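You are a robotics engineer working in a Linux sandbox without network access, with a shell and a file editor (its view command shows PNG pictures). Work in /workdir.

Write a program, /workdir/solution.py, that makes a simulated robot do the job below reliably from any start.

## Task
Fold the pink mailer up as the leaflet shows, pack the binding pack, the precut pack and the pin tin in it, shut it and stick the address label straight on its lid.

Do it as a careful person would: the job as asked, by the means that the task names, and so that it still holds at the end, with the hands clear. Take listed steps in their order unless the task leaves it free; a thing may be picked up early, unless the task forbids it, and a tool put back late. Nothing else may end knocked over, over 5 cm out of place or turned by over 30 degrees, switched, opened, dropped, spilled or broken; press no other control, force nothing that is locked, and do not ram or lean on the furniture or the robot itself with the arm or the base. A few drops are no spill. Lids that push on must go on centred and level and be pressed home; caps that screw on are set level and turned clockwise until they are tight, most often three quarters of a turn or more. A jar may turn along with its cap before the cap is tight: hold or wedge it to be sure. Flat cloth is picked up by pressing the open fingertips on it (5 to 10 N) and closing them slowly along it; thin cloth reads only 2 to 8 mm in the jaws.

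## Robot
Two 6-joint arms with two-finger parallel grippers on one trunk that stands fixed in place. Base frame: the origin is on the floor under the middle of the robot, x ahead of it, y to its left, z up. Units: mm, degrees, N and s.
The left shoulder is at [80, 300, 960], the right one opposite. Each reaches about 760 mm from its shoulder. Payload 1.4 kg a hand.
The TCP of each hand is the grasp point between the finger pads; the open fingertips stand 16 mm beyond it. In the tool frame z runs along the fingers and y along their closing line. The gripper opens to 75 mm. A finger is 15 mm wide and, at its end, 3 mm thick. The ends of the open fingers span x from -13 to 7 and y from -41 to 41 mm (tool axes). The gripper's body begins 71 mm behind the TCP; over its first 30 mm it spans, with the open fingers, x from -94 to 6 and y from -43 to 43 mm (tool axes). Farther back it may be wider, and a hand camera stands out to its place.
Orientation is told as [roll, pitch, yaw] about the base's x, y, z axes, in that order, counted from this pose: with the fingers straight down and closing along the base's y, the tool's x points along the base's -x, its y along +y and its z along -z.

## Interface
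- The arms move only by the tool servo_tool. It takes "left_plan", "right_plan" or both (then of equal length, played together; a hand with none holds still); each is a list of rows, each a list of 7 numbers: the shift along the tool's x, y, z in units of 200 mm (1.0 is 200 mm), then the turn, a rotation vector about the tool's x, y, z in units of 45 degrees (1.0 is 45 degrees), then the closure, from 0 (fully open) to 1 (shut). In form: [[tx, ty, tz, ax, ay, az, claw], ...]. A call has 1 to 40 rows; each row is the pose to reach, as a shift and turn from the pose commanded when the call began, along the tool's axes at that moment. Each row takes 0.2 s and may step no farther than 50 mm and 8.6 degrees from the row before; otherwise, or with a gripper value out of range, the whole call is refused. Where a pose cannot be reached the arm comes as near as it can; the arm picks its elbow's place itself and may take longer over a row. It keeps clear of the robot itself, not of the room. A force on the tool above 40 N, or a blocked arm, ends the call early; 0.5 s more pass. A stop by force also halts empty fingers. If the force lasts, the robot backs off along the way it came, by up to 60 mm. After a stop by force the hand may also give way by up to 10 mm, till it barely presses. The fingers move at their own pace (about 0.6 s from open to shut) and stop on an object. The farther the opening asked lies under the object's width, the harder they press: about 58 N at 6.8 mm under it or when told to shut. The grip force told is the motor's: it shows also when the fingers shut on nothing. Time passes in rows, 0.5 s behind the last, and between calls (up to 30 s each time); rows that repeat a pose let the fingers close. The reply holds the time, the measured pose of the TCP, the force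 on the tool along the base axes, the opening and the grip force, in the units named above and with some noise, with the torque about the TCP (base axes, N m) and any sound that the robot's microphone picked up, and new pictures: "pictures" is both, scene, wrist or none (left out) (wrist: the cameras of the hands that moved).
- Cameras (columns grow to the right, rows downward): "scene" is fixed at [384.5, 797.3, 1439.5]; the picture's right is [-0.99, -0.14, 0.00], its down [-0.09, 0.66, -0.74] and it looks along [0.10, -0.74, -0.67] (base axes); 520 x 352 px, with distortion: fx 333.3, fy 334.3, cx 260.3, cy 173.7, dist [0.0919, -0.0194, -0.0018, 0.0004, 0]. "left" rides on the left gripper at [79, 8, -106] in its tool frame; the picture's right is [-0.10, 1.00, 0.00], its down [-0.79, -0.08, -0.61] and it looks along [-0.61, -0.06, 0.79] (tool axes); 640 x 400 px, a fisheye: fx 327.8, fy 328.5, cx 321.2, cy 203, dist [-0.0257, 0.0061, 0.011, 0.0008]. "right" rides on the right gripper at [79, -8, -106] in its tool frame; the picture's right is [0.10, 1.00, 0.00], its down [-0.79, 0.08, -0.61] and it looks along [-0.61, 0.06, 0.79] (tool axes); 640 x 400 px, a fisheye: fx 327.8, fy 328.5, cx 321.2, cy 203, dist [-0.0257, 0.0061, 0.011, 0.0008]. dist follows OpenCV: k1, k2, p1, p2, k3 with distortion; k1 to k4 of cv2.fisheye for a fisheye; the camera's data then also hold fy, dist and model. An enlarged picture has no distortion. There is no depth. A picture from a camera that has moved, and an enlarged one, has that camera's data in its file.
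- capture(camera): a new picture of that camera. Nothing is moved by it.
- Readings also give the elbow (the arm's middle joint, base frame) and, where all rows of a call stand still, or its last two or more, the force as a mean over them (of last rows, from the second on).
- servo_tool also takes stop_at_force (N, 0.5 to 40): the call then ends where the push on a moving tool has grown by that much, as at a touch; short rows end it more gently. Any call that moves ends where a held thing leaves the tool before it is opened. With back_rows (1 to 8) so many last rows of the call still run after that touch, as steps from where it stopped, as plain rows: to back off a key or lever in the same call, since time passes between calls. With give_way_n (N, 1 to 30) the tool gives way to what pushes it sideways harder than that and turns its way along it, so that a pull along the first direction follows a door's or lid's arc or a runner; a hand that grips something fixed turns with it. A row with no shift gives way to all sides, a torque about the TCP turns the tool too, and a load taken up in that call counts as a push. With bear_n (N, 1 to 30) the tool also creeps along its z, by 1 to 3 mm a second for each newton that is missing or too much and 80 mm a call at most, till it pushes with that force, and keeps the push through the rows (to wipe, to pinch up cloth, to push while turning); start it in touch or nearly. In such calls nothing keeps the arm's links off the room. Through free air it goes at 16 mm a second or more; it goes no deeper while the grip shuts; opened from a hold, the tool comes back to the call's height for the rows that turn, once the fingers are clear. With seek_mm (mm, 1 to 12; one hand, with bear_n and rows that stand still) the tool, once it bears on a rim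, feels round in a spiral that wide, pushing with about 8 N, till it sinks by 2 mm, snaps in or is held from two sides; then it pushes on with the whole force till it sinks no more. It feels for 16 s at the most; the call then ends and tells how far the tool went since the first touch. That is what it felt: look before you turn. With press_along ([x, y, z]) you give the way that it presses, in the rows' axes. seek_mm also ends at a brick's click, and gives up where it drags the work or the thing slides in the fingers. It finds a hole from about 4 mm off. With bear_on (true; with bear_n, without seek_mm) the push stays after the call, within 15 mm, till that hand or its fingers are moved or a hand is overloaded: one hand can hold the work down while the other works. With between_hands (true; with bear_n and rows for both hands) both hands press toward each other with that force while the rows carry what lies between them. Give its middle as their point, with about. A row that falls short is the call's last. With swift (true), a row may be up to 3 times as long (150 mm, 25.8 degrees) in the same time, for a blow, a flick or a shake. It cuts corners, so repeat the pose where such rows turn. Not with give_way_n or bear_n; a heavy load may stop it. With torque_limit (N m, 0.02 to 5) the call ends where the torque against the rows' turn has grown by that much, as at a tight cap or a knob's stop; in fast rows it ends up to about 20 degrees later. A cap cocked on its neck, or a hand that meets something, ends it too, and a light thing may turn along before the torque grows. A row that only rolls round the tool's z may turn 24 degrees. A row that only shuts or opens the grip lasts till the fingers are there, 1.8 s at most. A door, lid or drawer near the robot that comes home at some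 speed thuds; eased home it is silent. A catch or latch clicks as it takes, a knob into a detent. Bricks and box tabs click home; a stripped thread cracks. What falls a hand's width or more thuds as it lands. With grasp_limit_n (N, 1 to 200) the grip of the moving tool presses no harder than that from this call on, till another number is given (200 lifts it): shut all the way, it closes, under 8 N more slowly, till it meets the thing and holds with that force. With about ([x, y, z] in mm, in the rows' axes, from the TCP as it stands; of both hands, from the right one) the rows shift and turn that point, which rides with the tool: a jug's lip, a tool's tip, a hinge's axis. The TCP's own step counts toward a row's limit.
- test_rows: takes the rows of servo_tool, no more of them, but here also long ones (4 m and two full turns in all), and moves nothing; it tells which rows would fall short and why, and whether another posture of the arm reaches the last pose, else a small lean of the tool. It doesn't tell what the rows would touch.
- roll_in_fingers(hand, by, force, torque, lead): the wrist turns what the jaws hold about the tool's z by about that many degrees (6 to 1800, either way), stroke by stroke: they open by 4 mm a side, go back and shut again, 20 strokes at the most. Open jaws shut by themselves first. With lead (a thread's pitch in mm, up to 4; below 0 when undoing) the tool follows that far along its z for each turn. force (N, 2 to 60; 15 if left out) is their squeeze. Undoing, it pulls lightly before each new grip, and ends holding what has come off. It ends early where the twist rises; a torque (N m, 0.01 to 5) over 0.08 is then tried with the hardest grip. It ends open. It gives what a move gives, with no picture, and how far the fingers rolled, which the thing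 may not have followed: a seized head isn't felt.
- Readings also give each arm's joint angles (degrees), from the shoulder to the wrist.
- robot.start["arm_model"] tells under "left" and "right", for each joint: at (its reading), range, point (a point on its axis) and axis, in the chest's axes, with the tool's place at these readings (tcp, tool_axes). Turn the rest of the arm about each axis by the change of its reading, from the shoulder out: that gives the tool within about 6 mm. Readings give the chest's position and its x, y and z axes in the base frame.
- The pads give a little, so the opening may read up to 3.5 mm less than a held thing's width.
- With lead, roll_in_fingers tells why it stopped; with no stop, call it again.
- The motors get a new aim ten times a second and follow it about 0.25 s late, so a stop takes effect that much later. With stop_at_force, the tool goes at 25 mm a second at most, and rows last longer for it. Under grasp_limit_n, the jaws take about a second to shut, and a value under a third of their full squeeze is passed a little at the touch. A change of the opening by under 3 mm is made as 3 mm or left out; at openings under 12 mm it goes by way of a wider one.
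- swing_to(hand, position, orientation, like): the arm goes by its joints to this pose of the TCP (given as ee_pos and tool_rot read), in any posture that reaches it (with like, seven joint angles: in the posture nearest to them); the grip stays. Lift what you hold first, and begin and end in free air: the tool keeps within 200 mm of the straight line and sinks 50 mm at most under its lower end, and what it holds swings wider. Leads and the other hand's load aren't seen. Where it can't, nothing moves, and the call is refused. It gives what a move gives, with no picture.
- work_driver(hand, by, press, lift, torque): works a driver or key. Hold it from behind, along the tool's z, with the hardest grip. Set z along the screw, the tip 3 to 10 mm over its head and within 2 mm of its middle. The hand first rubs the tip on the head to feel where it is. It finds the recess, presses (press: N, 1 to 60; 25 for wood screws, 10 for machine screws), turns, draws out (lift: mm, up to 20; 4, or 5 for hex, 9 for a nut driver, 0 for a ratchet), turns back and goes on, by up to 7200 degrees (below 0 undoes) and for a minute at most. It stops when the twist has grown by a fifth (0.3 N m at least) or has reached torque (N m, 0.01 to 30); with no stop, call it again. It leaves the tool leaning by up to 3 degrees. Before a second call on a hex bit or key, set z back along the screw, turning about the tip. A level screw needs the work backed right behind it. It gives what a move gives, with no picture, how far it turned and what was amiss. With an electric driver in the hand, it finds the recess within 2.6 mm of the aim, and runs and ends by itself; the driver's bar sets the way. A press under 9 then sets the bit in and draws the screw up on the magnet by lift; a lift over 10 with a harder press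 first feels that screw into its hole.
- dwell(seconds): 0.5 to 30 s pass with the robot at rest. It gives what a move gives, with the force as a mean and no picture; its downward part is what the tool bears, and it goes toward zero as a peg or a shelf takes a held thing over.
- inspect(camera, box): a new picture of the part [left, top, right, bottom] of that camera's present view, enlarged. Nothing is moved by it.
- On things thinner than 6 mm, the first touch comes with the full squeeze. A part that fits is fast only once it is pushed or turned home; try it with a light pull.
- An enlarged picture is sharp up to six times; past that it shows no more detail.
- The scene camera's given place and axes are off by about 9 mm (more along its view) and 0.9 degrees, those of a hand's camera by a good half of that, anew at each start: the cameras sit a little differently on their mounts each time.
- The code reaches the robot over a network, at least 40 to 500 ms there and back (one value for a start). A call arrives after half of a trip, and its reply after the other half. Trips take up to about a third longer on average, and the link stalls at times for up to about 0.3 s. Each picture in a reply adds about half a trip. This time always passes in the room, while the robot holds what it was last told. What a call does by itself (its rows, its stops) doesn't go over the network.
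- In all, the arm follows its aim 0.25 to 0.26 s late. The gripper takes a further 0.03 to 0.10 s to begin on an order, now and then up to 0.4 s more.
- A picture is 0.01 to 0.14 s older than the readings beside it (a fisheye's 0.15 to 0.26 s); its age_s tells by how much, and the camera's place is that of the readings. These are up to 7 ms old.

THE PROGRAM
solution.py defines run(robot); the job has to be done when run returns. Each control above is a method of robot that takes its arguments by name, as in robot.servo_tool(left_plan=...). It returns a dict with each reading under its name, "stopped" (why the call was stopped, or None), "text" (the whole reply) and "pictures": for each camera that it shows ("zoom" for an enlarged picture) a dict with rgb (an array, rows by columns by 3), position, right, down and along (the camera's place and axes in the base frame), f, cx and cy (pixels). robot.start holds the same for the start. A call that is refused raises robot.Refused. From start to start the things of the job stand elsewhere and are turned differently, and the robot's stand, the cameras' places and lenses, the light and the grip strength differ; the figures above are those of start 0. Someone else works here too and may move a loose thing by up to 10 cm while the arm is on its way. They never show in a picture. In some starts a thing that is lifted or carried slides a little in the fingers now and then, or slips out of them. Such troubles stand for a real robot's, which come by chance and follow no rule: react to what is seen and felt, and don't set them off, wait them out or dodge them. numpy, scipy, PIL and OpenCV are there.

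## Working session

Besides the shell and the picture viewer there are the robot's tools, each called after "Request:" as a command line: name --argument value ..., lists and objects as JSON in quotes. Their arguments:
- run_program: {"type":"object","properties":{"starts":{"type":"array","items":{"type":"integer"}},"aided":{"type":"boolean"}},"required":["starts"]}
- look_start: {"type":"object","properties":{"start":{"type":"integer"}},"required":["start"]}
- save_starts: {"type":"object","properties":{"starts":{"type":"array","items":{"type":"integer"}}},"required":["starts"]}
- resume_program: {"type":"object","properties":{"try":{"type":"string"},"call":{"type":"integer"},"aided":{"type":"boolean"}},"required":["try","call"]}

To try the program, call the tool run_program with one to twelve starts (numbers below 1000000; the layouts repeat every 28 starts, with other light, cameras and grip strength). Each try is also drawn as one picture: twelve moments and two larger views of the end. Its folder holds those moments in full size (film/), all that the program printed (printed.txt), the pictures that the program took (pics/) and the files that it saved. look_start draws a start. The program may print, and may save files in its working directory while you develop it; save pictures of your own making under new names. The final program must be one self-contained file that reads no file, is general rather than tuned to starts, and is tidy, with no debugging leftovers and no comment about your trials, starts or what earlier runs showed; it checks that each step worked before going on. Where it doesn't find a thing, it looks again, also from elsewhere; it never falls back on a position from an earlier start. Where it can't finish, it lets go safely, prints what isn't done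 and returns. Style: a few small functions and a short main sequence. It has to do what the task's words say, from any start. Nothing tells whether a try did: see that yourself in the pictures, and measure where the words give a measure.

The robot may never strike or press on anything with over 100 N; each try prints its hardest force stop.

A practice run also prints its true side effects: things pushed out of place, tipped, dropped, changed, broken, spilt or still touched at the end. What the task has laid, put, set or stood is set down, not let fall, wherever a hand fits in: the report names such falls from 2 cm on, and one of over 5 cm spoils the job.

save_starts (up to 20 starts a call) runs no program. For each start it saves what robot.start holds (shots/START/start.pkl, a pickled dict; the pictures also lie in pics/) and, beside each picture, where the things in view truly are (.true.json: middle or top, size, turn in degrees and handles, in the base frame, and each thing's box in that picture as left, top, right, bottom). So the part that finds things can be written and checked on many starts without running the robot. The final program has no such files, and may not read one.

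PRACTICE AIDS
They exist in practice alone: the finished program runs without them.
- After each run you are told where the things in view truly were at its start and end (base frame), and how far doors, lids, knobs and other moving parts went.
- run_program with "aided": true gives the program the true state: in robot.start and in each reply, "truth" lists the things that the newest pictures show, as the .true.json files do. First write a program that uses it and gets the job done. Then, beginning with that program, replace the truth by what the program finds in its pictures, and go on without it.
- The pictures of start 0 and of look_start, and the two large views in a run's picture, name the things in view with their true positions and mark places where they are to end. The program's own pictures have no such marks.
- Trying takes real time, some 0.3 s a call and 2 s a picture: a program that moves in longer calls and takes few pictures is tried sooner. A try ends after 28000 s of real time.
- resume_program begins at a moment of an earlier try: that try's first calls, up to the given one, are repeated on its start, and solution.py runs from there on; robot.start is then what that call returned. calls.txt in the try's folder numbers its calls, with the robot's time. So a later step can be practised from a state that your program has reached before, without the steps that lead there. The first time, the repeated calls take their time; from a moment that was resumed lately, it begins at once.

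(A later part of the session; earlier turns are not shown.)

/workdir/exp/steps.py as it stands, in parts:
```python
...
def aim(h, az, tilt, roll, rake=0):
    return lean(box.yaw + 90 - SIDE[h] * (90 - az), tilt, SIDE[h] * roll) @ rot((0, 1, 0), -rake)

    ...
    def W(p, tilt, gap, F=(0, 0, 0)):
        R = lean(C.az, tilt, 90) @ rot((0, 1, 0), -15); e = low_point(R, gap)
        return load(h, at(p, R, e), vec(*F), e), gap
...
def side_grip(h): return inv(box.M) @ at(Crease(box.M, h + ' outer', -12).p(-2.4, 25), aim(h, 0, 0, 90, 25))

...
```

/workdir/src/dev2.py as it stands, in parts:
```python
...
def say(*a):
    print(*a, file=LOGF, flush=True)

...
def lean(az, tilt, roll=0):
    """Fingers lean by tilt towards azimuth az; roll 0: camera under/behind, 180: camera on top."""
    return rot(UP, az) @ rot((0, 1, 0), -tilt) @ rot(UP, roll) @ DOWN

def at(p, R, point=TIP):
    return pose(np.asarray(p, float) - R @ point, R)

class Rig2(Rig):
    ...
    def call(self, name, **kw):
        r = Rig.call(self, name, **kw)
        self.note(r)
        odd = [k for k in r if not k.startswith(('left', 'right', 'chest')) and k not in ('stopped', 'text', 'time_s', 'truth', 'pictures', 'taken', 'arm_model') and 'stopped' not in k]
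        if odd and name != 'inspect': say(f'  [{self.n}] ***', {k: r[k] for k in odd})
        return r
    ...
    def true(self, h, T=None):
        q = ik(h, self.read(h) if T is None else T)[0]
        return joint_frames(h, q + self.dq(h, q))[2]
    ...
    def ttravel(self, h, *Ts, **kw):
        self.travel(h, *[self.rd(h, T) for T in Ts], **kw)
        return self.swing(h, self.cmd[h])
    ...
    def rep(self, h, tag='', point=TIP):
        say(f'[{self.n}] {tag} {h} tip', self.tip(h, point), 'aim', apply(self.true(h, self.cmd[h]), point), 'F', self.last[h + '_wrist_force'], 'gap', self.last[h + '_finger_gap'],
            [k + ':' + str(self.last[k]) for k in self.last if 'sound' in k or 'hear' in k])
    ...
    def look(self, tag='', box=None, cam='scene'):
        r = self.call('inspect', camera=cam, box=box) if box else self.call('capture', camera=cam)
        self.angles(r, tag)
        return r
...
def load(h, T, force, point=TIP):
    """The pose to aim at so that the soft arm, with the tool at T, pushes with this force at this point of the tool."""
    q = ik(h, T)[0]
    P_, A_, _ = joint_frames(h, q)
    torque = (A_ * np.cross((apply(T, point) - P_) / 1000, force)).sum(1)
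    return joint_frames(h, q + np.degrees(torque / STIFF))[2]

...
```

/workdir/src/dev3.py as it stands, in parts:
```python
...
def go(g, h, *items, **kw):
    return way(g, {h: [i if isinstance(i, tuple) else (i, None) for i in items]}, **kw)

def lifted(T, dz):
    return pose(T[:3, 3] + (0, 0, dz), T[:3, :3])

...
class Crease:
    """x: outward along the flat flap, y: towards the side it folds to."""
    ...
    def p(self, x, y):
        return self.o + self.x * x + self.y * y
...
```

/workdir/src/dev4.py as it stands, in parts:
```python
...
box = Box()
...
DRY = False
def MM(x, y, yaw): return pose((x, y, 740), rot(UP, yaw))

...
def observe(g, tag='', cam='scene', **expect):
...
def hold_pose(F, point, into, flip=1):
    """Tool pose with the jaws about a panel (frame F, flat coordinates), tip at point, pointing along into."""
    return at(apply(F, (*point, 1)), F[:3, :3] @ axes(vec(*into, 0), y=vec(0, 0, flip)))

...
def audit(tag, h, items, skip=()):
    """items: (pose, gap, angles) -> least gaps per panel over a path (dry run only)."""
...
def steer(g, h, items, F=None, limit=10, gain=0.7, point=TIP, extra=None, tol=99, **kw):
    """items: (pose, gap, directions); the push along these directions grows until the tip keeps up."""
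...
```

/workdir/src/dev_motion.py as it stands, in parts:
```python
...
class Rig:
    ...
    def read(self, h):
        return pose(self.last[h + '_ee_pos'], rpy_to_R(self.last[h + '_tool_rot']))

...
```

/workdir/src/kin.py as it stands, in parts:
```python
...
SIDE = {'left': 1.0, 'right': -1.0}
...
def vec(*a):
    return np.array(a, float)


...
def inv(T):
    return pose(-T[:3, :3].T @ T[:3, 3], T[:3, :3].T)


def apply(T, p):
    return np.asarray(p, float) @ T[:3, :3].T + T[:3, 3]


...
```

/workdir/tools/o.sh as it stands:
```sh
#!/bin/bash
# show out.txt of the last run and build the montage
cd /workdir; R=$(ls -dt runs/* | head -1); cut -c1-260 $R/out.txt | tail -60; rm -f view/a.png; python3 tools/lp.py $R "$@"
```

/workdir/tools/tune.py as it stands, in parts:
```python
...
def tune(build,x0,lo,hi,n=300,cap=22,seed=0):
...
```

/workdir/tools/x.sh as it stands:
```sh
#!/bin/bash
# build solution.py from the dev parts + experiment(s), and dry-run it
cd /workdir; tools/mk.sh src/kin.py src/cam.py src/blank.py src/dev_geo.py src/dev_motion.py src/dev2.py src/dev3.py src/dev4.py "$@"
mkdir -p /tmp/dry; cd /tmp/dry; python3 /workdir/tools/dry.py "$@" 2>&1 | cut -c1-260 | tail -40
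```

Request:
resume_program --try "045_start19" --call 334 --aided true

```text
start 19: the program ran to its end; ended at 710 s after 33 calls; force stops 0; side effects: swap box right side is still touched; swap box right inner is still touched; swap box left side is still touched; swap box left inner is still touched; picture: runs/046_start19/film.png
truly, at the start (base frame, mm): pink mailer middle [411.0, 90.0, 741.0], turned -89.0 degrees; binding pack middle [485.0, -311.0, 748.0], turned 176.0 degrees; pink mailer inside top [415.0, 90.0, 742.0], turned -89.0 degrees; precut pack middle [427.0, 412.0, 748.0], turned -58.0 degrees; pin tin middle [625.0, 305.0, 748.0], turned 48.0 degrees; address label middle [595.0, -123.0, 815.0], turned -109.0 degrees; pink mailer left front ear middle [321.0, 205.0, 741.0], turned to -0.0 degrees (shut 90.0, open 0.0); pink mailer right front ear middle [324.0, -28.0, 741.0], turned to -0.0 degrees (shut 90.0, open 0.0); pink mailer left outer wall middle [409.0, 214.0, 741.0], turned to -0.0 degrees (shut 90.0, open 0.0); pink mailer left wall top middle [409.0, 247.0, 741.0], turned to 0.0 degrees (shut 90.0, open 0.0); pink mailer right wall top middle [413.0, -68.0, 741.0], turned to 0.0 degrees (shut 90.0, open 0.0); pink mailer right inner wall middle [413.0, -101.0, 741.0], turned to 0.0 degrees (shut 90.0, open 0.0); pink mailer front wall middle [321.0, 88.0, 741.0], turned to 0.0 degrees (shut 90.0, open 0.0); pink mailer right outer wall middle [412.0, -35.0, 741.0], turned to -0.0 degrees (shut 90.0, open 0.0); pink mailer left inner wall middle [408.0, 280.0, 741.0], turned to 0.0 degrees (shut 90.0, open 0.0); pink mailer left back ear middle [497.0, 208.0, 741.0], turned to 0.0 degrees (shut 90.0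, open 0.0)
truly, at the end (base frame, mm): pink mailer middle [450.0, -20.0, 741.0], turned -104.0 degrees; binding pack middle [485.0, -311.0, 748.0], turned 176.0 degrees; pink mailer inside top [454.0, -21.0, 742.0], turned -104.0 degrees; precut pack middle [427.0, 412.0, 748.0], turned -58.0 degrees; pin tin middle [625.0, 305.0, 748.0], turned 48.0 degrees; pink mailer right front ear middle [395.0, -100.0, 771.0], turned to 89.5 degrees (shut 90.0, open 0.0); pink mailer left front ear middle [439.0, 77.0, 771.0], turned to 89.5 degrees (shut 90.0, open 0.0); pink mailer left inner wall middle [471.0, 66.0, 773.0], turned to 92.2 degrees (shut 90.0, open 0.0); pink mailer left outer wall middle [472.0, 71.0, 772.0], turned to 89.7 degrees (shut 90.0, open 0.0); pink mailer right inner wall middle [430.0, -99.0, 773.0], turned to 66.3 degrees (shut 90.0, open 0.0); pink mailer right outer wall middle [427.0, -111.0, 772.0], turned to 89.3 degrees (shut 90.0, open 0.0); pink mailer left wall top middle [472.0, 68.0, 803.0], turned to 88.3 degrees (shut 90.0, open 0.0); pink mailer right wall top middle [428.0, -109.0, 803.0], turned to 98.7 degrees (shut 90.0, open 0.0); pink mailer left back ear middle [504.0, 60.0, 771.0], turned to 89.5 degrees (shut 90.0, open 0.0); pink mailer right back ear middle [461.0, -117.0, 771.0], turned to 89.5 degrees (shut 90.0, open 0.0); pink mailer front wall middle [392.0, -6.0, 772.0], turned to 87.6 degrees (shut 90.0, open 0.0)
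truly, parts that move: pink mailer left front ear turns from 90 (shut) to 0 (open) degrees: -0 at the start, -0 to 89.8 on the way, 89.5 at the end; pink mailer right front ear turns from 90 (shut) to 0 (open) degrees: -0 at the start, -0 to 147.3 on the way, 89.5 at the end; pink mailer left outer wall turns from 90 (shut) to 0 (open) degrees: -0 at the start, -0 to 90.3 on the way, 89.7 at the end; pink mailer left wall top turns from 90 (shut) to 0 (open) degrees: 0 at the start, 0 to 88.3 on the way, 88.3 at the end; pink mailer right wall top turns from 90 (shut) to 0 (open) degrees: 0 at the start, 0 to 103.7 on the way, 98.7 at the end; pink mailer right inner wall turns from 90 (shut) to 0 (open) degrees: 0 at the start, 0 to 66.3 on the way, 66.3 at the end; pink mailer front wall turns from 90 (shut) to 0 (open) degrees: 0 at the start, 0 to 87.6 on the way, 87.6 at the end; pink mailer right outer wall turns from 90 (shut) to 0 (open) degrees: -0 at the start, -0 to 90.4 on the way, 89.3 at the end
```

```bash
cd /workdir && tools/o.sh 3 0.6
```

```text
[339] tipped [450, -18, 754] -104 tilt 7 lfe=90 li=92 lo=90 lt=88 lbe=90 front=88 back=87 rbe?=155 rfe?=88 lid?=-44
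[342] lifted [450, -18, 742] -104 tilt 0 lfe=90 li=92 lo=90 lt=88 lbe=90 front=88 ri=9 rt=9 back=87 rbe?=155 rfe=88 lid?=-44 ro=18
[347] [90. 45.] [450, -18, 741] -104 tilt 0 lfe=90 li=92 lo=90 lt=88 lbe=90 front=88 ri=13 rt=15 back?=87 rbe=93 rfe=90 lid?=-44 ro=90 e[ 2.4 -1.1] f[1.5 0.3]
[352] [90. 90.] [450, -18, 741] -104 tilt 0 lfe=90 li=92 lo=90 lt=88 lbe=90 front=88 ri=12 rt=73 back?=87 rbe=93 rfe=89 lid?=-44 ro=88 e[-0.3 -1. ] f[ 2.1 -0.1]
[357] [ 90. 130.] [450, -18, 741] -104 tilt 0 lfe=90 li=92 lo=90 lt=88 lbe=90 front=88 ri=28 rt=103 back?=87 rbe=93 rfe=90 lid?=-44 ro=90 e[-1.2  0.6] f[1.6 0.8]
[362] [ 90. 165.] [450, -19, 741] -104 tilt 0 lfe=90 li=92 lo=90 lt=88 lbe=90 front=88 ri=59 rt=103 back?=87 rbe=90 rfe=90 lid?=-44 ro=90 e[3.1 1.7] f[1.6 1.6]
[363] pinch right tip [419.  -96.8 758. ] aim [ 416.4 -104.3  758.9] F [0.7, 0.8, 0.2] gap 18.3 []
[367] pinched [450, -20, 741] -104 tilt 0 lfe=90 li=92 lo=90 lt=88 lbe=90 front=88 ri=66 rt=99 back?=87 rbe=90 rfe=90 lid?=-44 ro=89
  NEED right top 83 97
ABORT
7 (1059, 720)
```

View /workdir/view/a.png

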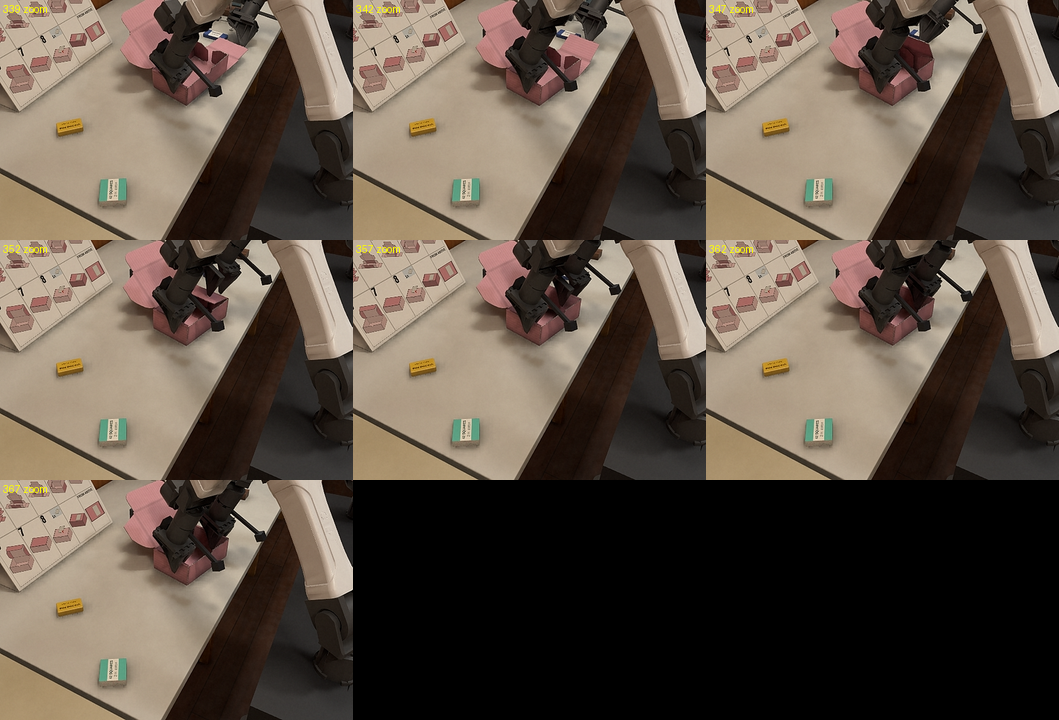

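```bash
cd /workdir && cat > /tmp/a.py <<'E'
import pickle,glob
for run,a,b in ((42,225,245),(46,360,368)):
    L=pickle.load(open(glob.glob(f'/workdir/runs/{run:03d}_*')[0]+'/log.pkl','rb'))
    h='left' if run==42 else 'right'
    for e in L:
        if a<=e[0]<=b and e[1]=='servo_tool':
            r=e[3]; print(run,e[0],{k:v for k,v in e[2].items() if 'plan' not in k},r[h+'_finger_gap'],r[h+'_grip_force'],r[h+'_wrist_force'],r.get('heard'))
E
python3 /tmp/a.py; tail -8 runs/042*/out.txt | cut -c1-200; cat tools/side.py | head -30
```

```text
42 225 {} 10.5 2.5 [1.6, -0.4, 0.2] None
42 226 {} 10.5 2.9 [-1.4, 0.9, -0.6] None
42 228 {'grasp_limit_n': 5} 6.2 7.5 [-0.3, 1.1, -1.1] None
42 230 {} 6.2 7.6 [-0.9, 1.5, 5.7] None
42 232 {} 6.2 8.1 [-1.7, 1.4, 8.8] None
42 234 {} 6.2 4.5 [0.5, -0.5, 7.3] click, click
42 236 {} 6.2 4.7 [0.5, 0.9, 14.5] None
42 238 {'grasp_limit_n': 200} 29.6 0.1 [1.2, 0.3, -1.5] None
42 240 {} 29.6 0.1 [-2.1, 1.2, -0.3] None
46 360 {} 33.5 0.4 [-0.2, 0.0, 2.0] None
46 361 {} 26.5 0.1 [1.1, 1.2, 1.4] None
46 363 {'grasp_limit_n': 5} 18.3 7.0 [0.7, 0.8, 0.2] None
46 364 {} 18.3 6.4 [-0.5, 0.1, 8.4] None
46 365 {} 18.3 6.4 [-1.0, 0.6, 12.8] None
46 366 {} 18.7 7.4 [-0.1, 0.6, 14.4] None
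[235] down 12 [453, 43, 741] -72 tilt 0 lfe=90 lo=90 li=93 lt=88 lbe=90 front=87 back=87 lid?=-42 rbe=-44
[235]  left tip [409.8 126.1 748. ] aim [378.6 138.4 724. ] F [0.5, -0.5, 7.3] gap 6.2 ['heard:click, click']
[237] down 18 [453, 43, 741] -72 tilt 0 lfe=90 lo=90 li=92 lt=88 lbe=90 front=87 back=87 lid?=-42 rbe=-44
[237]  left tip [408.  126.9 744.3] aim [360.3 145.7 711.5] F [0.5, 0.9, 14.5] gap 6.2 []
[239] open [453, 43, 741] -72 tilt 0 lfe=90 lo=90 li=93 lt=88 lbe=90 front=87 back=87 lid?=-42 rbe=-44
[241] up [453, 43, 741] -72 tilt 0 lfe=90 lo=90 li=93 lt=88 lbe=90 front=87 back?=87 lid?=-42 rbe?=-44
  [242] *** {'taken': ''}
[242]  [([453.0, 43.0, 741.0], -72.0, 0)] {'left wall top': 87.6, 'front wall': 87.3, 'left front ear': 89.5, 'left inner wall': 92.7, 'left outer wall': 89.6, 'left back ear': 89.5, 'right outer wall
# side view (u-z or v-z) of the hand and the card at logged calls: side.py RUN hand plane calls...
import sys,pickle,glob
from PIL import Image, ImageDraw
for f in ['kin','cam','blank','dev_geo','dev_motion']: exec(open(f'/workdir/src/{f}.py').read())
exec(open('/workdir/src/dev2.py').read().replace("open('out.txt', 'w')","None"))
exec(open('/workdir/src/dev4.py').read())
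run=int(sys.argv[1]);h=sys.argv[2];ax={'u':0,'v':1}[sys.argv[3][0]];c0=float(sys.argv[3][1:] or 0);calls=list(map(int,sys.argv[4:]))
d=glob.glob(f'/workdir/runs/{run:03d}_*')[0];L=pickle.load(open(d+'/log.pkl','rb'));s=int(d.split('start')[1])
def true(h,T):
    x=np.array(CALS[s,h]);q=ik(h,T)[0];return joint_frames(h,q+x[:6]+x[12:18]*np.radians(q-Q0))[2]
parts={};ims=[];S=2.0
for n,name,kw,r,cmd in L:
    for t in r.get('truth') or []: parts[t['name'].replace('pink mailer ','')]=t
    if 'left_ee_pos' in r: last=r
    if n in calls:
        m=parts['pink mailer'];M=MM(*m['centre'][:2],m['yaw']);A={NAMES[k]:t['now'] for k,t in parts.items() if k in NAMES}
        im=Image.new('RGB',(400,400),'white');D=ImageDraw.Draw(im)
        px=lambda p:(200+(p[ax]-c0)*S,390-p[2]*S)
        for k,T in panel_poses(A).items():
            q=[px(apply(T,(*p,1))) for p in PANELS[k][3]];D.line(q+q[:1],fill=(220,60,120))
        for T,col in ((true(h,cmd[h]),(170,200,255)),(true(h,pose(last[h+'_ee_pos'],rpy_to_R(last[h+'_tool_rot']))),(0,0,0))):
            for p in apply(inv(M)@T,hand_cloud(last[h+'_finger_gap'])[0]): x,y=px(p);D.rectangle((x,y,x+1,y+1),fill=col)
        D.text((3,3),str(n),fill='blue');ims.append(im)
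M=Image.new('RGB',(400*len(ims),400))
for k,i in enumerate(ims): M.paste(i,(400*k,0))
M.save('/workdir/view/a.png')
```

```bash
cd /workdir && cat > exp/e24.py <<'E'
RESUME = (46, 362)
def main(g):
    box.G = side_grip('left'); h = 'right'
    M0 = box.M; C = Crease(M0, h + ' outer', -12)
    T = lambda z: at(C.p(-2.4, z), aim(h, 0, 0, 90, 25))
    done = False
    for grip in (15, 30, 60):
        r = go(g, h, (T(14), 0), hold=6, grasp_limit_n=grip); g.rep(h, f'pinch {grip}'); observe(g); box.M = M0
        if 'click' in r.get('heard', ''): done = True; break
        if r[h + '_finger_gap'] < 7.5: break
    for F in (8, 12, 15):
        if done: break
        r = go(g, h, (load(h, T(12), (0, 0, -F)), 0), step=4, hold=3, grasp_limit_n=5); g.rep(h, f'press {F}'); observe(g); box.M = M0
        if 'click' in r.get('heard', ''): break
    go(g, h, (T(10), 0), (T(10), 20), (T(25), 20), hold=1)
    go(g, 'right', lifted(T(25), 100))
    T = box.M @ box.G
    go(g, 'left', T, (T, 25), hold=2); go(g, 'left', lifted(T, 100)); observe(g, 'up'); g.look('', None, 'left'); g.look('', None, 'right')
E
tools/x.sh exp/steps.py exp/e24.py
```

```text
(no output)
```

Request:
resume_program --try "046_start19" --call 362 --aided true

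```text
start 19: the program ran to its end; ended at 718 s after 15 calls; force stops 0; side effects: none; picture: runs/047_start19/film.png
truly, at the start (base frame, mm): pink mailer middle [411.0, 90.0, 741.0], turned -89.0 degrees; binding pack middle [485.0, -311.0, 748.0], turned 176.0 degrees; pink mailer inside top [415.0, 90.0, 742.0], turned -89.0 degrees; precut pack middle [427.0, 412.0, 748.0], turned -58.0 degrees; pin tin middle [625.0, 305.0, 748.0], turned 48.0 degrees; address label middle [595.0, -123.0, 815.0], turned -109.0 degrees; pink mailer left front ear middle [321.0, 205.0, 741.0], turned to -0.0 degrees (shut 90.0, open 0.0); pink mailer right front ear middle [324.0, -28.0, 741.0], turned to -0.0 degrees (shut 90.0, open 0.0); pink mailer left outer wall middle [409.0, 214.0, 741.0], turned to -0.0 degrees (shut 90.0, open 0.0); pink mailer left wall top middle [409.0, 247.0, 741.0], turned to 0.0 degrees (shut 90.0, open 0.0); pink mailer right wall top middle [413.0, -68.0, 741.0], turned to 0.0 degrees (shut 90.0, open 0.0); pink mailer right inner wall middle [413.0, -101.0, 741.0], turned to 0.0 degrees (shut 90.0, open 0.0); pink mailer front wall middle [321.0, 88.0, 741.0], turned to 0.0 degrees (shut 90.0, open 0.0); pink mailer right outer wall middle [412.0, -35.0, 741.0], turned to -0.0 degrees (shut 90.0, open 0.0); pink mailer left inner wall middle [408.0, 280.0, 741.0], turned to 0.0 degrees (shut 90.0, open 0.0); pink mailer left back ear middle [497.0, 208.0, 741.0], turned to 0.0 degrees (shut 90.0, open 0.0)
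truly, at the end (base frame, mm): pink mailer middle [450.0, -20.0, 741.0], turned -104.0 degrees; binding pack middle [485.0, -311.0, 748.0], turned 176.0 degrees; pink mailer inside top [454.0, -21.0, 742.0], turned -104.0 degrees; precut pack middle [427.0, 412.0, 748.0], turned -58.0 degrees; pin tin middle [625.0, 305.0, 748.0], turned 48.0 degrees; pink mailer left wall top middle [472.0, 69.0, 803.0], turned to 88.3 degrees (shut 90.0, open 0.0); pink mailer right wall top middle [428.0, -108.0, 803.0], turned to 88.7 degrees (shut 90.0, open 0.0); pink mailer left inner wall middle [472.0, 67.0, 773.0], turned to 92.1 degrees (shut 90.0, open 0.0); pink mailer left outer wall middle [473.0, 71.0, 772.0], turned to 89.6 degrees (shut 90.0, open 0.0); pink mailer left front ear middle [440.0, 77.0, 771.0], turned to 89.5 degrees (shut 90.0, open 0.0); pink mailer right front ear middle [396.0, -100.0, 771.0], turned to 89.5 degrees (shut 90.0, open 0.0); pink mailer right inner wall middle [429.0, -106.0, 773.0], turned to 91.7 degrees (shut 90.0, open 0.0); pink mailer right outer wall middle [428.0, -111.0, 772.0], turned to 89.6 degrees (shut 90.0, open 0.0); pink mailer left back ear middle [504.0, 61.0, 771.0], turned to 89.5 degrees (shut 90.0, open 0.0); pink mailer left lid wing middle [575.0, 61.0, 844.0], turned to 0.7 degrees (shut 90.0, open 0.0); pink mailer right back ear middle [460.0, -116.0, 771.0], turned to 89.5 degrees (shut 90.0, open 0.0)
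truly, parts that move: pink mailer left front ear turns from 90 (shut) to 0 (open) degrees: -0 at the start, -0 to 89.8 on the way, 89.5 at the end; pink mailer right front ear turns from 90 (shut) to 0 (open) degrees: -0 at the start, -0 to 90.6 on the way, 89.5 at the end; pink mailer left outer wall turns from 90 (shut) to 0 (open) degrees: -0 at the start, -0 to 90.3 on the way, 89.6 at the end; pink mailer left wall top turns from 90 (shut) to 0 (open) degrees: 0 at the start, 0 to 88.4 on the way, 88.3 at the end; pink mailer right wall top turns from 90 (shut) to 0 (open) degrees: 0 at the start, 0 to 103.7 on the way, 88.7 at the end; pink mailer right inner wall turns from 90 (shut) to 0 (open) degrees: 0 at the start, 0 to 106 on the way, 91.7 at the end; pink mailer front wall turns from 90 (shut) to 0 (open) degrees: 0 at the start, 0 to 88.8 on the way, 88.8 at the end; pink mailer right outer wall turns from 90 (shut) to 0 (open) degrees: -0 at the start, -0 to 90.4 on the way, 89.6 at the end
```

```bash
cd /workdir && tools/o.sh 3 0.6
```

```text
[363] pinch 15 right tip [419.  -96.8 757.1] aim [ 416.4 -104.3  754.9] F [-0.7, -0.7, 0.0] gap 18.3 []
[364]  [450, -20, 742] -104 tilt 1 rfe=90 lfe=90 li=92 lo=90 ro=89 ri=68 lt=88 rt=98 lbe=90 rbe=90 front=88 back?=87 lid?=-44
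[365] pinch 30 right tip [ 417.4 -101.6  756.3] aim [ 416.4 -104.3  754.9] F [0.0, 0.1, -0.7] gap 5.9 []
[366]  [450, -20, 741] -104 tilt 0 rfe=90 lfe=90 li=92 lo=90 ro=90 ri=106 lt=88 rt=74 lbe=90 rbe=90 front=88 back?=87 lid?=-44
[367] press 8 right tip [ 416.7 -102.9  755.2] aim [ 393.2 -114.6  731.9] F [-0.4, -0.5, 8.2] gap 6.2 []
[368]  [450, -20, 741] -104 tilt 0 rfe=90 lfe=90 li=92 lo=90 ro=90 ri=100 lt=88 rt=80 lbe=90 rbe=90 front=88 back?=87 lid?=-44
  [369] *** {'heard': 'click, click'}
[369] press 12 right tip [ 416.  -102.9  753.8] aim [ 381.2 -120.   722.3] F [0.3, -0.7, 12.3] gap 6.2 ['heard:click, click']
[370]  [450, -20, 741] -104 tilt 0 rfe=90 lfe=90 li=92 lo=90 ro=90 ri=92 lt=88 rt=89 lbe=90 rbe=90 front=88 back?=87 lid?=-44
[375] up [450, -20, 741] -104 tilt 0 rfe=90 lfe=90 li=92 lo=90 ro=90 ri=92 lt=88 rt=89 lbe=90 rbe=90 front?=89 back?=89 lid?=-44
[376]  [([450.0, -20.0, 741.0], -104.0, 0)] {'left wall top': 88.3, 'right wall top': 88.7, 'left inner wall': 92.1, 'left outer wall': 89.6, 'left front ear': 89.5, 'right front ear': 89.5, 'right inner wall': 91.7, 'right outer wall': 89.6, 'left back ear': 
[377]  [([450.0, -20.0, 741.0], -104.0, 0)] {'left wall top': 88.3, 'right wall top': 88.7, 'left inner wall': 92.1, 'left outer wall': 89.6, 'left front ear': 89.5, 'right front ear': 89.5, 'right inner wall': 91.7, 'right outer wall': 89.6, 'left back ear': 
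7 (1152, 720)
```

View /workdir/view/a.png

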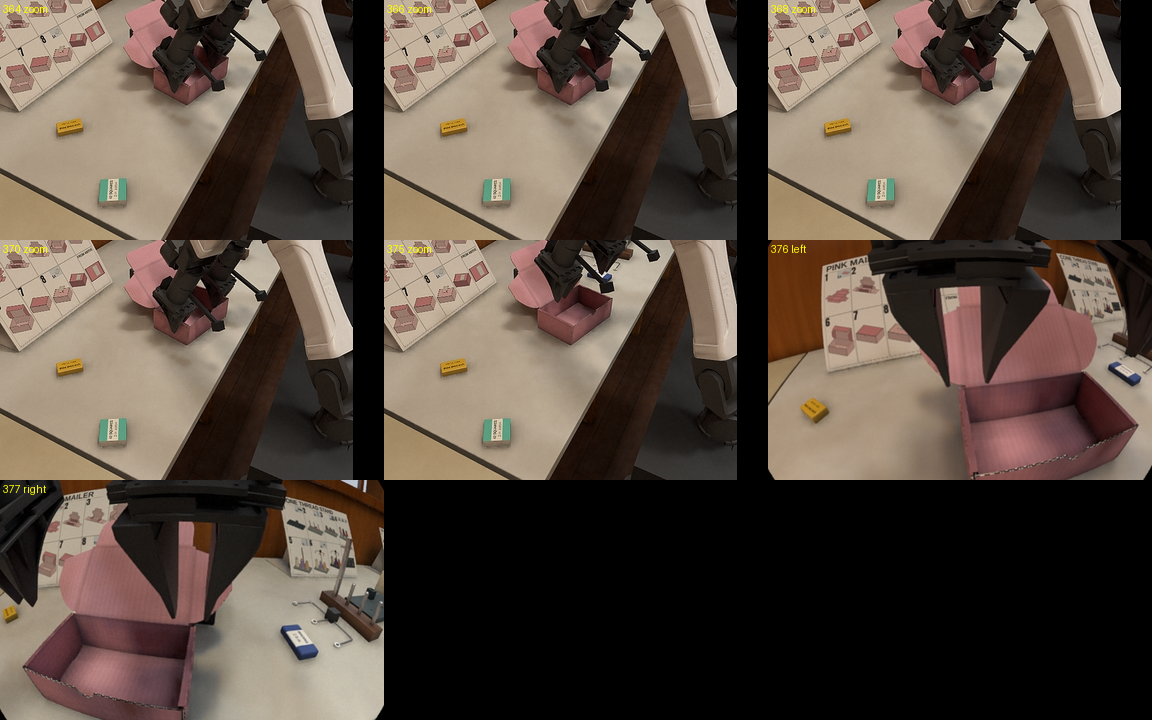

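```bash
cd /workdir
ls runs/047*/ runs/047*/film; ls view
```

```text
runs/047_start19/:
calls.txt
film
film.png
log.pkl
out.txt
pics
printed.txt
solution.py

runs/047_start19/film:
00_668s.png
01_668s.png
02_668s.png
03_705s.png
04_705s.png
05_705s.png
06_705s.png
07_705s.png
08_705s.png
09_718s.png
10_718s.png
11_718s.png
a.png
b.png
m1.png
m2.png
```

```bash
cd /workdir
cat tools/tune.py; cat /tmp/t1.py | head -30
```

```text
# exec this; tune(build, x0, lo, hi): build(x) -> list of dict(h,T,gap,M,angles,free=[panels the finger ends may touch],other=T of other hand)
import sys,pickle,glob
for f in ['kin','cam','blank','dev_geo','dev_motion']: exec(open(f'/workdir/src/{f}.py').read())
for f in ['dev2','dev3','dev4']: exec(open(f'/workdir/src/{f}.py').read().replace("open('out.txt', 'w')","sys.stdout"))
exec(open('/workdir/exp/steps.py').read())
def margins(items):
    m={}
    def put(k,v): m[k]=min(m.get(k,99),v)
    for it in items:
        h,T=it['h'],it['T']; q,mg=ik(h,T); put('ik%d'%(np.argmin(np.minimum(q-Q_LOW,Q_HIGH-q))+1),mg); put('stand',stand_gap(h,T)-10)
        if it.get('other') is not None: put('arms',arm_gap(*((T,it['other']) if h=='left' else (it['other'],T)))-10)
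        for k,(e,r) in card_gaps(h,T,it.get('gap',0),it['M'],it['angles'],30).items():
            if k in it.get('skip',()): continue
            put(k,r+6 if k in it.get('free',()) else min(r,e+8))
    return m
def tune(build,x0,lo,hi,n=300,cap=22,seed=0):
    rng=np.random.default_rng(seed);lo,hi=np.array(lo,float),np.array(hi,float)
    def score(x):
        v=np.minimum(np.array(list(margins(build(x)).values()),float),cap);return -np.log(np.exp(-v/4).sum()-len(v)*np.exp(-cap/4)+np.exp(-cap/4))*4
    x=np.array(x0,float);s=score(x)
    for i in range(n):
        y=np.clip(x+(hi-lo)*rng.normal(size=len(x))*0.25*(1-i/n+0.08)*(rng.random(len(x))<0.5),lo,hi);t=score(y)
        if t>s: x,s=y,t
    print(np.round(x),round(s,1),{k:int(v) for k,v in margins(build(x)).items() if v<cap});return x
def G_front(M,h='right'):
    s=-SIDE[h];return hold_pose(M@panel_poses({'front':88})['front'],(62*s,-90),(-s*np.sin(np.radians(25)),np.cos(np.radians(25))),-s)
exec(open('/workdir/tools/tune.py').read())
box.M=MM(450,50,-72)
for wall,A in (('front',{}),('back',{'left front ear':80})):
    A={'front':88,'back':87,'lid':-3,**A};name=f'left {wall} ear'
    C=Crease(box.M,name,{'front':-58.5-32,'back':58.5+25}[wall],A)
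    def build(x):
        out=[]
        for a,b in [(-15,20),(0,5),(30,5),(60,5),(90,5),(120,5),(150,5)]:
            t=max(a,0)/150;R=aim('left',*(x[:3]+(x[3:]-x[:3])*t))
            out.append(dict(h='left',T=at(C.arc(a,40,b),R),M=box.M,angles={**A,name:max(a,0)},free=[name],other=G_front(box.M)))
        return out
    for x0 in ([0,40,0,0,40,0],[0,45,90,30,45,90],[0,30,150,0,30,150]): tune(build,x0,[-40,0,-40]*2,[70,60,200]*2,n=150)
```

```bash
cd /workdir && cat > /tmp/t2.py <<'E'
exec(open('/workdir/tools/tune.py').read())
WALLS={'front':90,'back':90}
for s in SIDE: WALLS.update({f'{s} {k}':90 for k in ('outer','top','inner','front ear','back ear')})
def wall_grip(h,v=-12): return at(Crease(box.M, h + ' outer', v).p(-2.4, 25), aim(h, 0, 0, 90, 25))
for M in (MM(450,-20,-104),MM(420,0,-90),MM(420,0,-115)):
  box.M=M;print('M',M[:2,3],round(box.yaw))
  for flip in (1,-1):
    def build(x):
        rake,u,l1,l2=x;out=[]
        G=hold_pose(np.eye(4),(u,235.1+32),(-np.cos(np.radians(rake)),-np.sin(np.radians(rake))),flip)
        for l,t in [(-44,0),(l1,35),(l1,70),(l2,105),(l2,140),(l2,85),(25,85)]:
            A={**WALLS,'lid':l,'tuck':t}
            out.append(dict(h='right',T=box.F('tuck',**A)@G,gap=30 if t==0 else 2,M=box.M,angles=A,skip=['tuck'],other=wall_grip('left')))
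        return out
    for x0 in ([20,60,-44,-44],[70,40,-44,-44]): tune(build,x0,[-10,0,-55,-55],[110,62,10,10],n=120)
E
python3 /tmp/t2.py
```

```text
M [450. -20.] -104
[ -7.   0. -42. -55.] -4.5 {'ik4': 0, 'lid': 0, 'right wing': 0}
[ -7.   0. -46. -55.] -4.5 {'ik4': 0, 'lid': 0, 'right wing': 0}
[ 20.  52. -44. -55.] -25.6 {'ik6': -19, 'lid': 5, 'right wing': 0, 'ik4': -24}
[ 22.  38. -33. -55.] -25.9 {'ik6': -20, 'lid': 0, 'right wing': 0, 'ik4': -24}
M [420.   0.] -90
[ -3.  62. -15. -34.] -4.9 {'ik5': 2, 'lid': 10, 'ik4': -2, 'right wing': 0}
[ -5.   0. -39. -44.] -4.6 {'ik5': 7, 'lid': 0, 'right wing': -1, 'ik4': 1}
[ 15.  30. -37. -27.] -15.9 {'ik6': -8, 'lid': 0, 'right wing': 0, 'ik4': -15}
[ 11.  54. -34. -12.] -14.1 {'ik6': -6, 'lid': 4, 'right wing': 0, 'ik4': -13, 'ik5': 16}
M [420.   0.] -115
[-10.   0. -29. -45.] -9.4 {'ik4': -8, 'lid': 0, 'right wing': -1}
[-10.   0. -29. -45.] -9.4 {'ik4': -8, 'lid': 0, 'right wing': -1}
[ 35.   8. -50. -38.] -39.0 {'ik6': -32, 'stand': -2, 'lid': 0, 'right wing': 0, 'ik4': -38}
[ -1.   1.  10. -26.] -18.1 {'ik6': -17, 'lid': -1, 'right wing': -1, 'ik4': -1}
```

```bash
cd /workdir
cat > exp/steps2.py <<'E'
XYZ = np.eye(3)
def reach(g, h, T, gap=None, tol=2):
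    for _ in range(2):
        f = steer(g, h, [(T, gap, XYZ)], None, limit=3, tol=tol, hold=1)
        return f

def pack(g, h, name, width, across, slot, place_az, rake):
    t = g.parts[name]; p = vec(*t['centre'][:2], 747)
    az0 = np.degrees(np.arctan2(p[1] - 300 * SIDE[h], p[0] - 60))
    az = min((t['yaw'] + a for a in across), key=lambda a: abs((a - az0 + 180) % 360 - 180))
    T = at(p, lean(az, rake)); P = at(box.W(*slot, 8), lean(box.yaw + place_az, rake))
    g.ttravel(h, lifted(T, 90), claw=0)
    go(g, h, lifted(T, 25), step=25); reach(g, h, T)
    go(g, h, (g.true(h, g.cmd[h]), 0), hold=6, grasp_limit_n=12); g.rep(h, 'grip ' + name)
    go(g, h, lifted(T, 85), step=20)
    g.ttravel(h, lifted(P, 85))
    audit(name, h, [(lifted(P, d), width + 5, {}) for d in (0, 20, 40)])
    reach(g, h, lifted(P, 25)); reach(g, h, P); g.rep(h, 'set')
    go(g, h, (g.true(h, g.cmd[h]), width + 6), hold=2)
    go(g, h, lifted(P, 100), step=20); observe(g, name)
    if not DRY:
        g.call('capture', camera=h); t = g.parts[name]; say('   ', apply(inv(box.M), t['centre']), t['yaw'] - box.yaw, t['tilt'])

def home(g, h): g.ttravel(h, at((330, 300 * SIDE[h], 930), lean(0, 0)))
E
cat > exp/e25.py <<'E'
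RESUME = (47, 377)
def main(g):
    home(g, 'left')
    pack(g, 'right', 'binding pack', 40, (0, 180), (8, 4), 90, 20)
    home(g, 'right')
    pack(g, 'left', 'pin tin', 60, (90, -90), (54.5, 2), 0, 28)
    pack(g, 'left', 'precut pack', 52, (0, 90, 180, -90), (-46.5, 2), 0, 10)
    home(g, 'left'); observe(g, 'packed')
E
tools/x.sh exp/steps.py exp/steps2.py exp/e25.py; python3 -c "
import json
for t in json.load(open('shots/19/pics/000_scene.true.json'))['things']:
    if 'mailer ' not in t['name']: print(t)"
```

```text
   audit binding pack right {'base': (3, 34), 'table': (5, 36)}
   !! [394] line [6, 12] left ik 1 q=[ -4.  65.  34.  62.  71. -43.]
   !! [396] line [6, 13] left ik 3 q=[ -4.  65.  39.  57.  71. -43.]
   !! [399] line [6, 15] left ik 1 q=[ -4.  65.  35.  61.  71. -43.]
   !! [400] line [6, 16] left ik 2 q=[ -0.  65.  36.  61.  71. -45.]
   audit pin tin left {'base': (3, 31), 'left outer': (128, 8), 'left top': (128, 3), 'left inner': (124, 3), 'left front ear': (126, 9), 'left back ear': (126, 8), 'table': (5, 33)}
   !! [405] line [6, 20] left ik 5 q=[ 40.  60.  42.  67.  66. -62.]
   !! [406] line [7, 12] left ik 6 q=[ 37.  58.  44.  67.  67. -59.]
   audit precut pack left {'base': (4, 36), 'table': (6, 38)}
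   !! [417] line [7, 20] left ik 6 q=[ 36.  58.  44.  77.  82. -69.]

{'name': 'pink mailer', 'centre': [411.0, 90.0, 741.0], 'size': [186.0, 117.0, 2.0], 'yaw': -89.0, 'tilt': 0, 'foot_top_z': [740.0, 742.0], 'box': [254, 182, 323, 235]}
{'name': 'binding pack', 'centre': [485.0, -311.0, 748.0], 'size': [80.0, 40.0, 16.0], 'yaw': 176.0, 'tilt': 0, 'foot_top_z': [740.0, 756.0], 'box': [319, 132, 331, 142]}
{'name': 'precut pack', 'centre': [427.0, 412.0, 748.0], 'size': [52.0, 52.0, 17.0], 'yaw': -58.0, 'tilt': 0, 'foot_top_z': [740.0, 757.0], 'box': [202, 277, 230, 306]}
{'name': 'pin tin', 'centre': [625.0, 305.0, 748.0], 'size': [60.0, 36.0, 16.0], 'yaw': 48.0, 'tilt': 0, 'foot_top_z': [740.0, 756.0], 'box': [160, 217, 188, 236]}
{'name': 'address label', 'centre': [595.0, -123.0, 815.0], 'size': [60.0, 90.0, 0.0], 'yaw': -109.0, 'tilt': 0, 'foot_top_z': [814.0, 816.0], 'box': [250, 126, 282, 139]}
```

```bash
cd /workdir && sed -i 's/(54.5, 2), 0, 28)/(52.5, 2), 0, 26)/' exp/e25.py && tools/x.sh exp/steps.py exp/steps2.py exp/e25.py | grep audit
```

```text
   audit binding pack right {'base': (3, 34), 'table': (5, 36)}
   audit pin tin left {'base': (3, 32), 'left top': (127, 6), 'left inner': (122, 6), 'table': (5, 34)}
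   audit precut pack left {'base': (4, 36), 'table': (6, 38)}
```

Request:
resume_program --try "047_start19" --call 377 --aided true

```text
start 19: the program ran to its end; ended at 813 s after 59 calls; force stops 0; side effects: swap box on the floor; picture: runs/048_start19/film.png
truly, at the start (base frame, mm): pink mailer middle [411.0, 90.0, 741.0], turned -89.0 degrees; binding pack middle [485.0, -311.0, 748.0], turned 176.0 degrees; pink mailer inside top [415.0, 90.0, 742.0], turned -89.0 degrees; precut pack middle [427.0, 412.0, 748.0], turned -58.0 degrees; pin tin middle [625.0, 305.0, 748.0], turned 48.0 degrees; address label middle [595.0, -123.0, 815.0], turned -109.0 degrees; pink mailer left front ear middle [321.0, 205.0, 741.0], turned to -0.0 degrees (shut 90.0, open 0.0); pink mailer right front ear middle [324.0, -28.0, 741.0], turned to -0.0 degrees (shut 90.0, open 0.0); pink mailer left outer wall middle [409.0, 214.0, 741.0], turned to -0.0 degrees (shut 90.0, open 0.0); pink mailer left wall top middle [409.0, 247.0, 741.0], turned to 0.0 degrees (shut 90.0, open 0.0); pink mailer right wall top middle [413.0, -68.0, 741.0], turned to 0.0 degrees (shut 90.0, open 0.0); pink mailer right inner wall middle [413.0, -101.0, 741.0], turned to 0.0 degrees (shut 90.0, open 0.0); pink mailer front wall middle [321.0, 88.0, 741.0], turned to 0.0 degrees (shut 90.0, open 0.0); pink mailer right outer wall middle [412.0, -35.0, 741.0], turned to -0.0 degrees (shut 90.0, open 0.0); pink mailer left inner wall middle [408.0, 280.0, 741.0], turned to 0.0 degrees (shut 90.0, open 0.0); pink mailer left back ear middle [497.0, 208.0, 741.0], turned to 0.0 degrees (shut 90.0, open 0.0)
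truly, at the end (base frame, mm): pink mailer middle [361.0, 24.0, 52.0], turned -57.0 degrees; binding pack middle [447.0, -67.0, 748.0], turned -156.0 degrees; precut pack middle [336.0, 66.0, 748.0], turned -146.0 degrees; pin tin middle [427.0, 65.0, 748.0], turned -3.0 degrees; cone pin middle [460.0, -525.0, 784.0], turned -90.0 degrees; thread guide middle [535.0, -428.0, 753.0], turned -180.0 degrees; cone pin middle [505.0, -525.0, 784.0], turned -90.0 degrees; cone pin middle [550.0, -525.0, 784.0], turned -90.0 degrees; square mast middle [600.0, -525.0, 834.0], turned -90.0 degrees; label feeder middle [631.0, -135.0, 777.0], turned -109.0 degrees
truly, parts that move: pink mailer left front ear turns from 90 (shut) to 0 (open) degrees: -0 at the start, -0 to 89.8 on the way, 89.5 at the end; pink mailer right front ear turns from 90 (shut) to 0 (open) degrees: -0 at the start, -0 to 89.9 on the way, 89.5 at the end; pink mailer left outer wall turns from 90 (shut) to 0 (open) degrees: -0 at the start, -0 to 90.3 on the way, 89.6 at the end; pink mailer left wall top turns from 90 (shut) to 0 (open) degrees: 0 at the start, 0 to 88.4 on the way, 88.3 at the end; pink mailer right wall top turns from 90 (shut) to 0 (open) degrees: 0 at the start, 0 to 103.3 on the way, 88.7 at the end; pink mailer right inner wall turns from 90 (shut) to 0 (open) degrees: 0 at the start, 0 to 106 on the way, 91.7 at the end; pink mailer front wall turns from 90 (shut) to 0 (open) degrees: 0 at the start, 0 to 89.1 on the way, 89.1 at the end; pink mailer right outer wall turns from 90 (shut) to 0 (open) degrees: -0 at the start, -0 to 90.3 on the way, 89.6 at the end
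  UNREACHABLE left [ -3.  69.  26.  68.  73. -43.] -1.5503310243603892
```

```bash
cd /workdir && tools/o.sh 3 0.6
```

```text
[384] grip binding pack right tip [ 484.7 -310.9  747.2] aim [ 485.1 -311.   746.9] F [-0.2, -0.2, 0.4] gap 39.0 []
[391] set right tip [452.2 -28.8 748.7] aim [451.9 -29.1 746.3] F [0.1, -0.4, 0.5] gap 39.0 []
[394] binding pack [429, 118, 741] -94 tilt 0 lt=88 rt=89 li?=92 lo?=90 lfe=90 rfe=90 ri=92 ro=90 lbe?=90 back=89 front=89 lid=-46 rbe?=90 e[-0.2  0.1 -0.7] f[ 0.3  0.1 -0.9]
    [148.8  36.5   8. ] 260.0 0
[403] grip pin tin left tip [624.8 304.5 744.9] aim [625.  305.1 745.3] F [-0.5, 1.1, -0.1] gap 59.3 []
  [407] *** {'heard': 'thud'}
[412] set left tip [428.6  64.8 749.5] aim [425.4  65.9 743.8] F [-1.2, 0.6, 2.6] gap 59.3 []
[415] pin tin [361, 24, 52] -57 tilt 62 lt?=88 rt?=89 li?=92 lo?=90 lfe?=90 rfe?=90 ri?=92 ro?=90 lbe?=90 back?=89 front?=89 lid?=-47 rbe?=90 e[-1.3  0.7 -1.5] f[ 0.2 -0.6 -2.2]
    [ 1.6 77.7  8. ] 54.0 0
[423] grip precut pack left tip [426.1 413.5 745.5] aim [424.8 413.9 744.7] F [0.7, 0.0, 0.2] gap 51.1 []
[429] set left tip [338.1  64.7 749.6] aim [337.4  64.  747.9] F [-1.0, -0.9, 0.4] gap 51.1 []
[432] precut pack [361, 24, 52] -57 tilt 62 lt?=88 rt?=89 li?=92 lo?=90 lfe?=90 rfe?=90 ri?=92 ro?=90 lbe?=90 back?=89 front?=89 lid?=-47 rbe?=90 e[-0.8 -0.6 -1.6] f[ 0.1 -0.2 -0.7]
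    [-48.8   1.9   8. ] -89.0 0
[436] packed [361, 24, 52] -57 tilt 62 lt?=88 rt?=89 li?=92 lo?=90 lfe?=90 rfe?=90 ri?=92 ro?=90 lbe?=90 back?=89 front?=89 lid?=-47 rbe?=90
7 (1152, 720)
```

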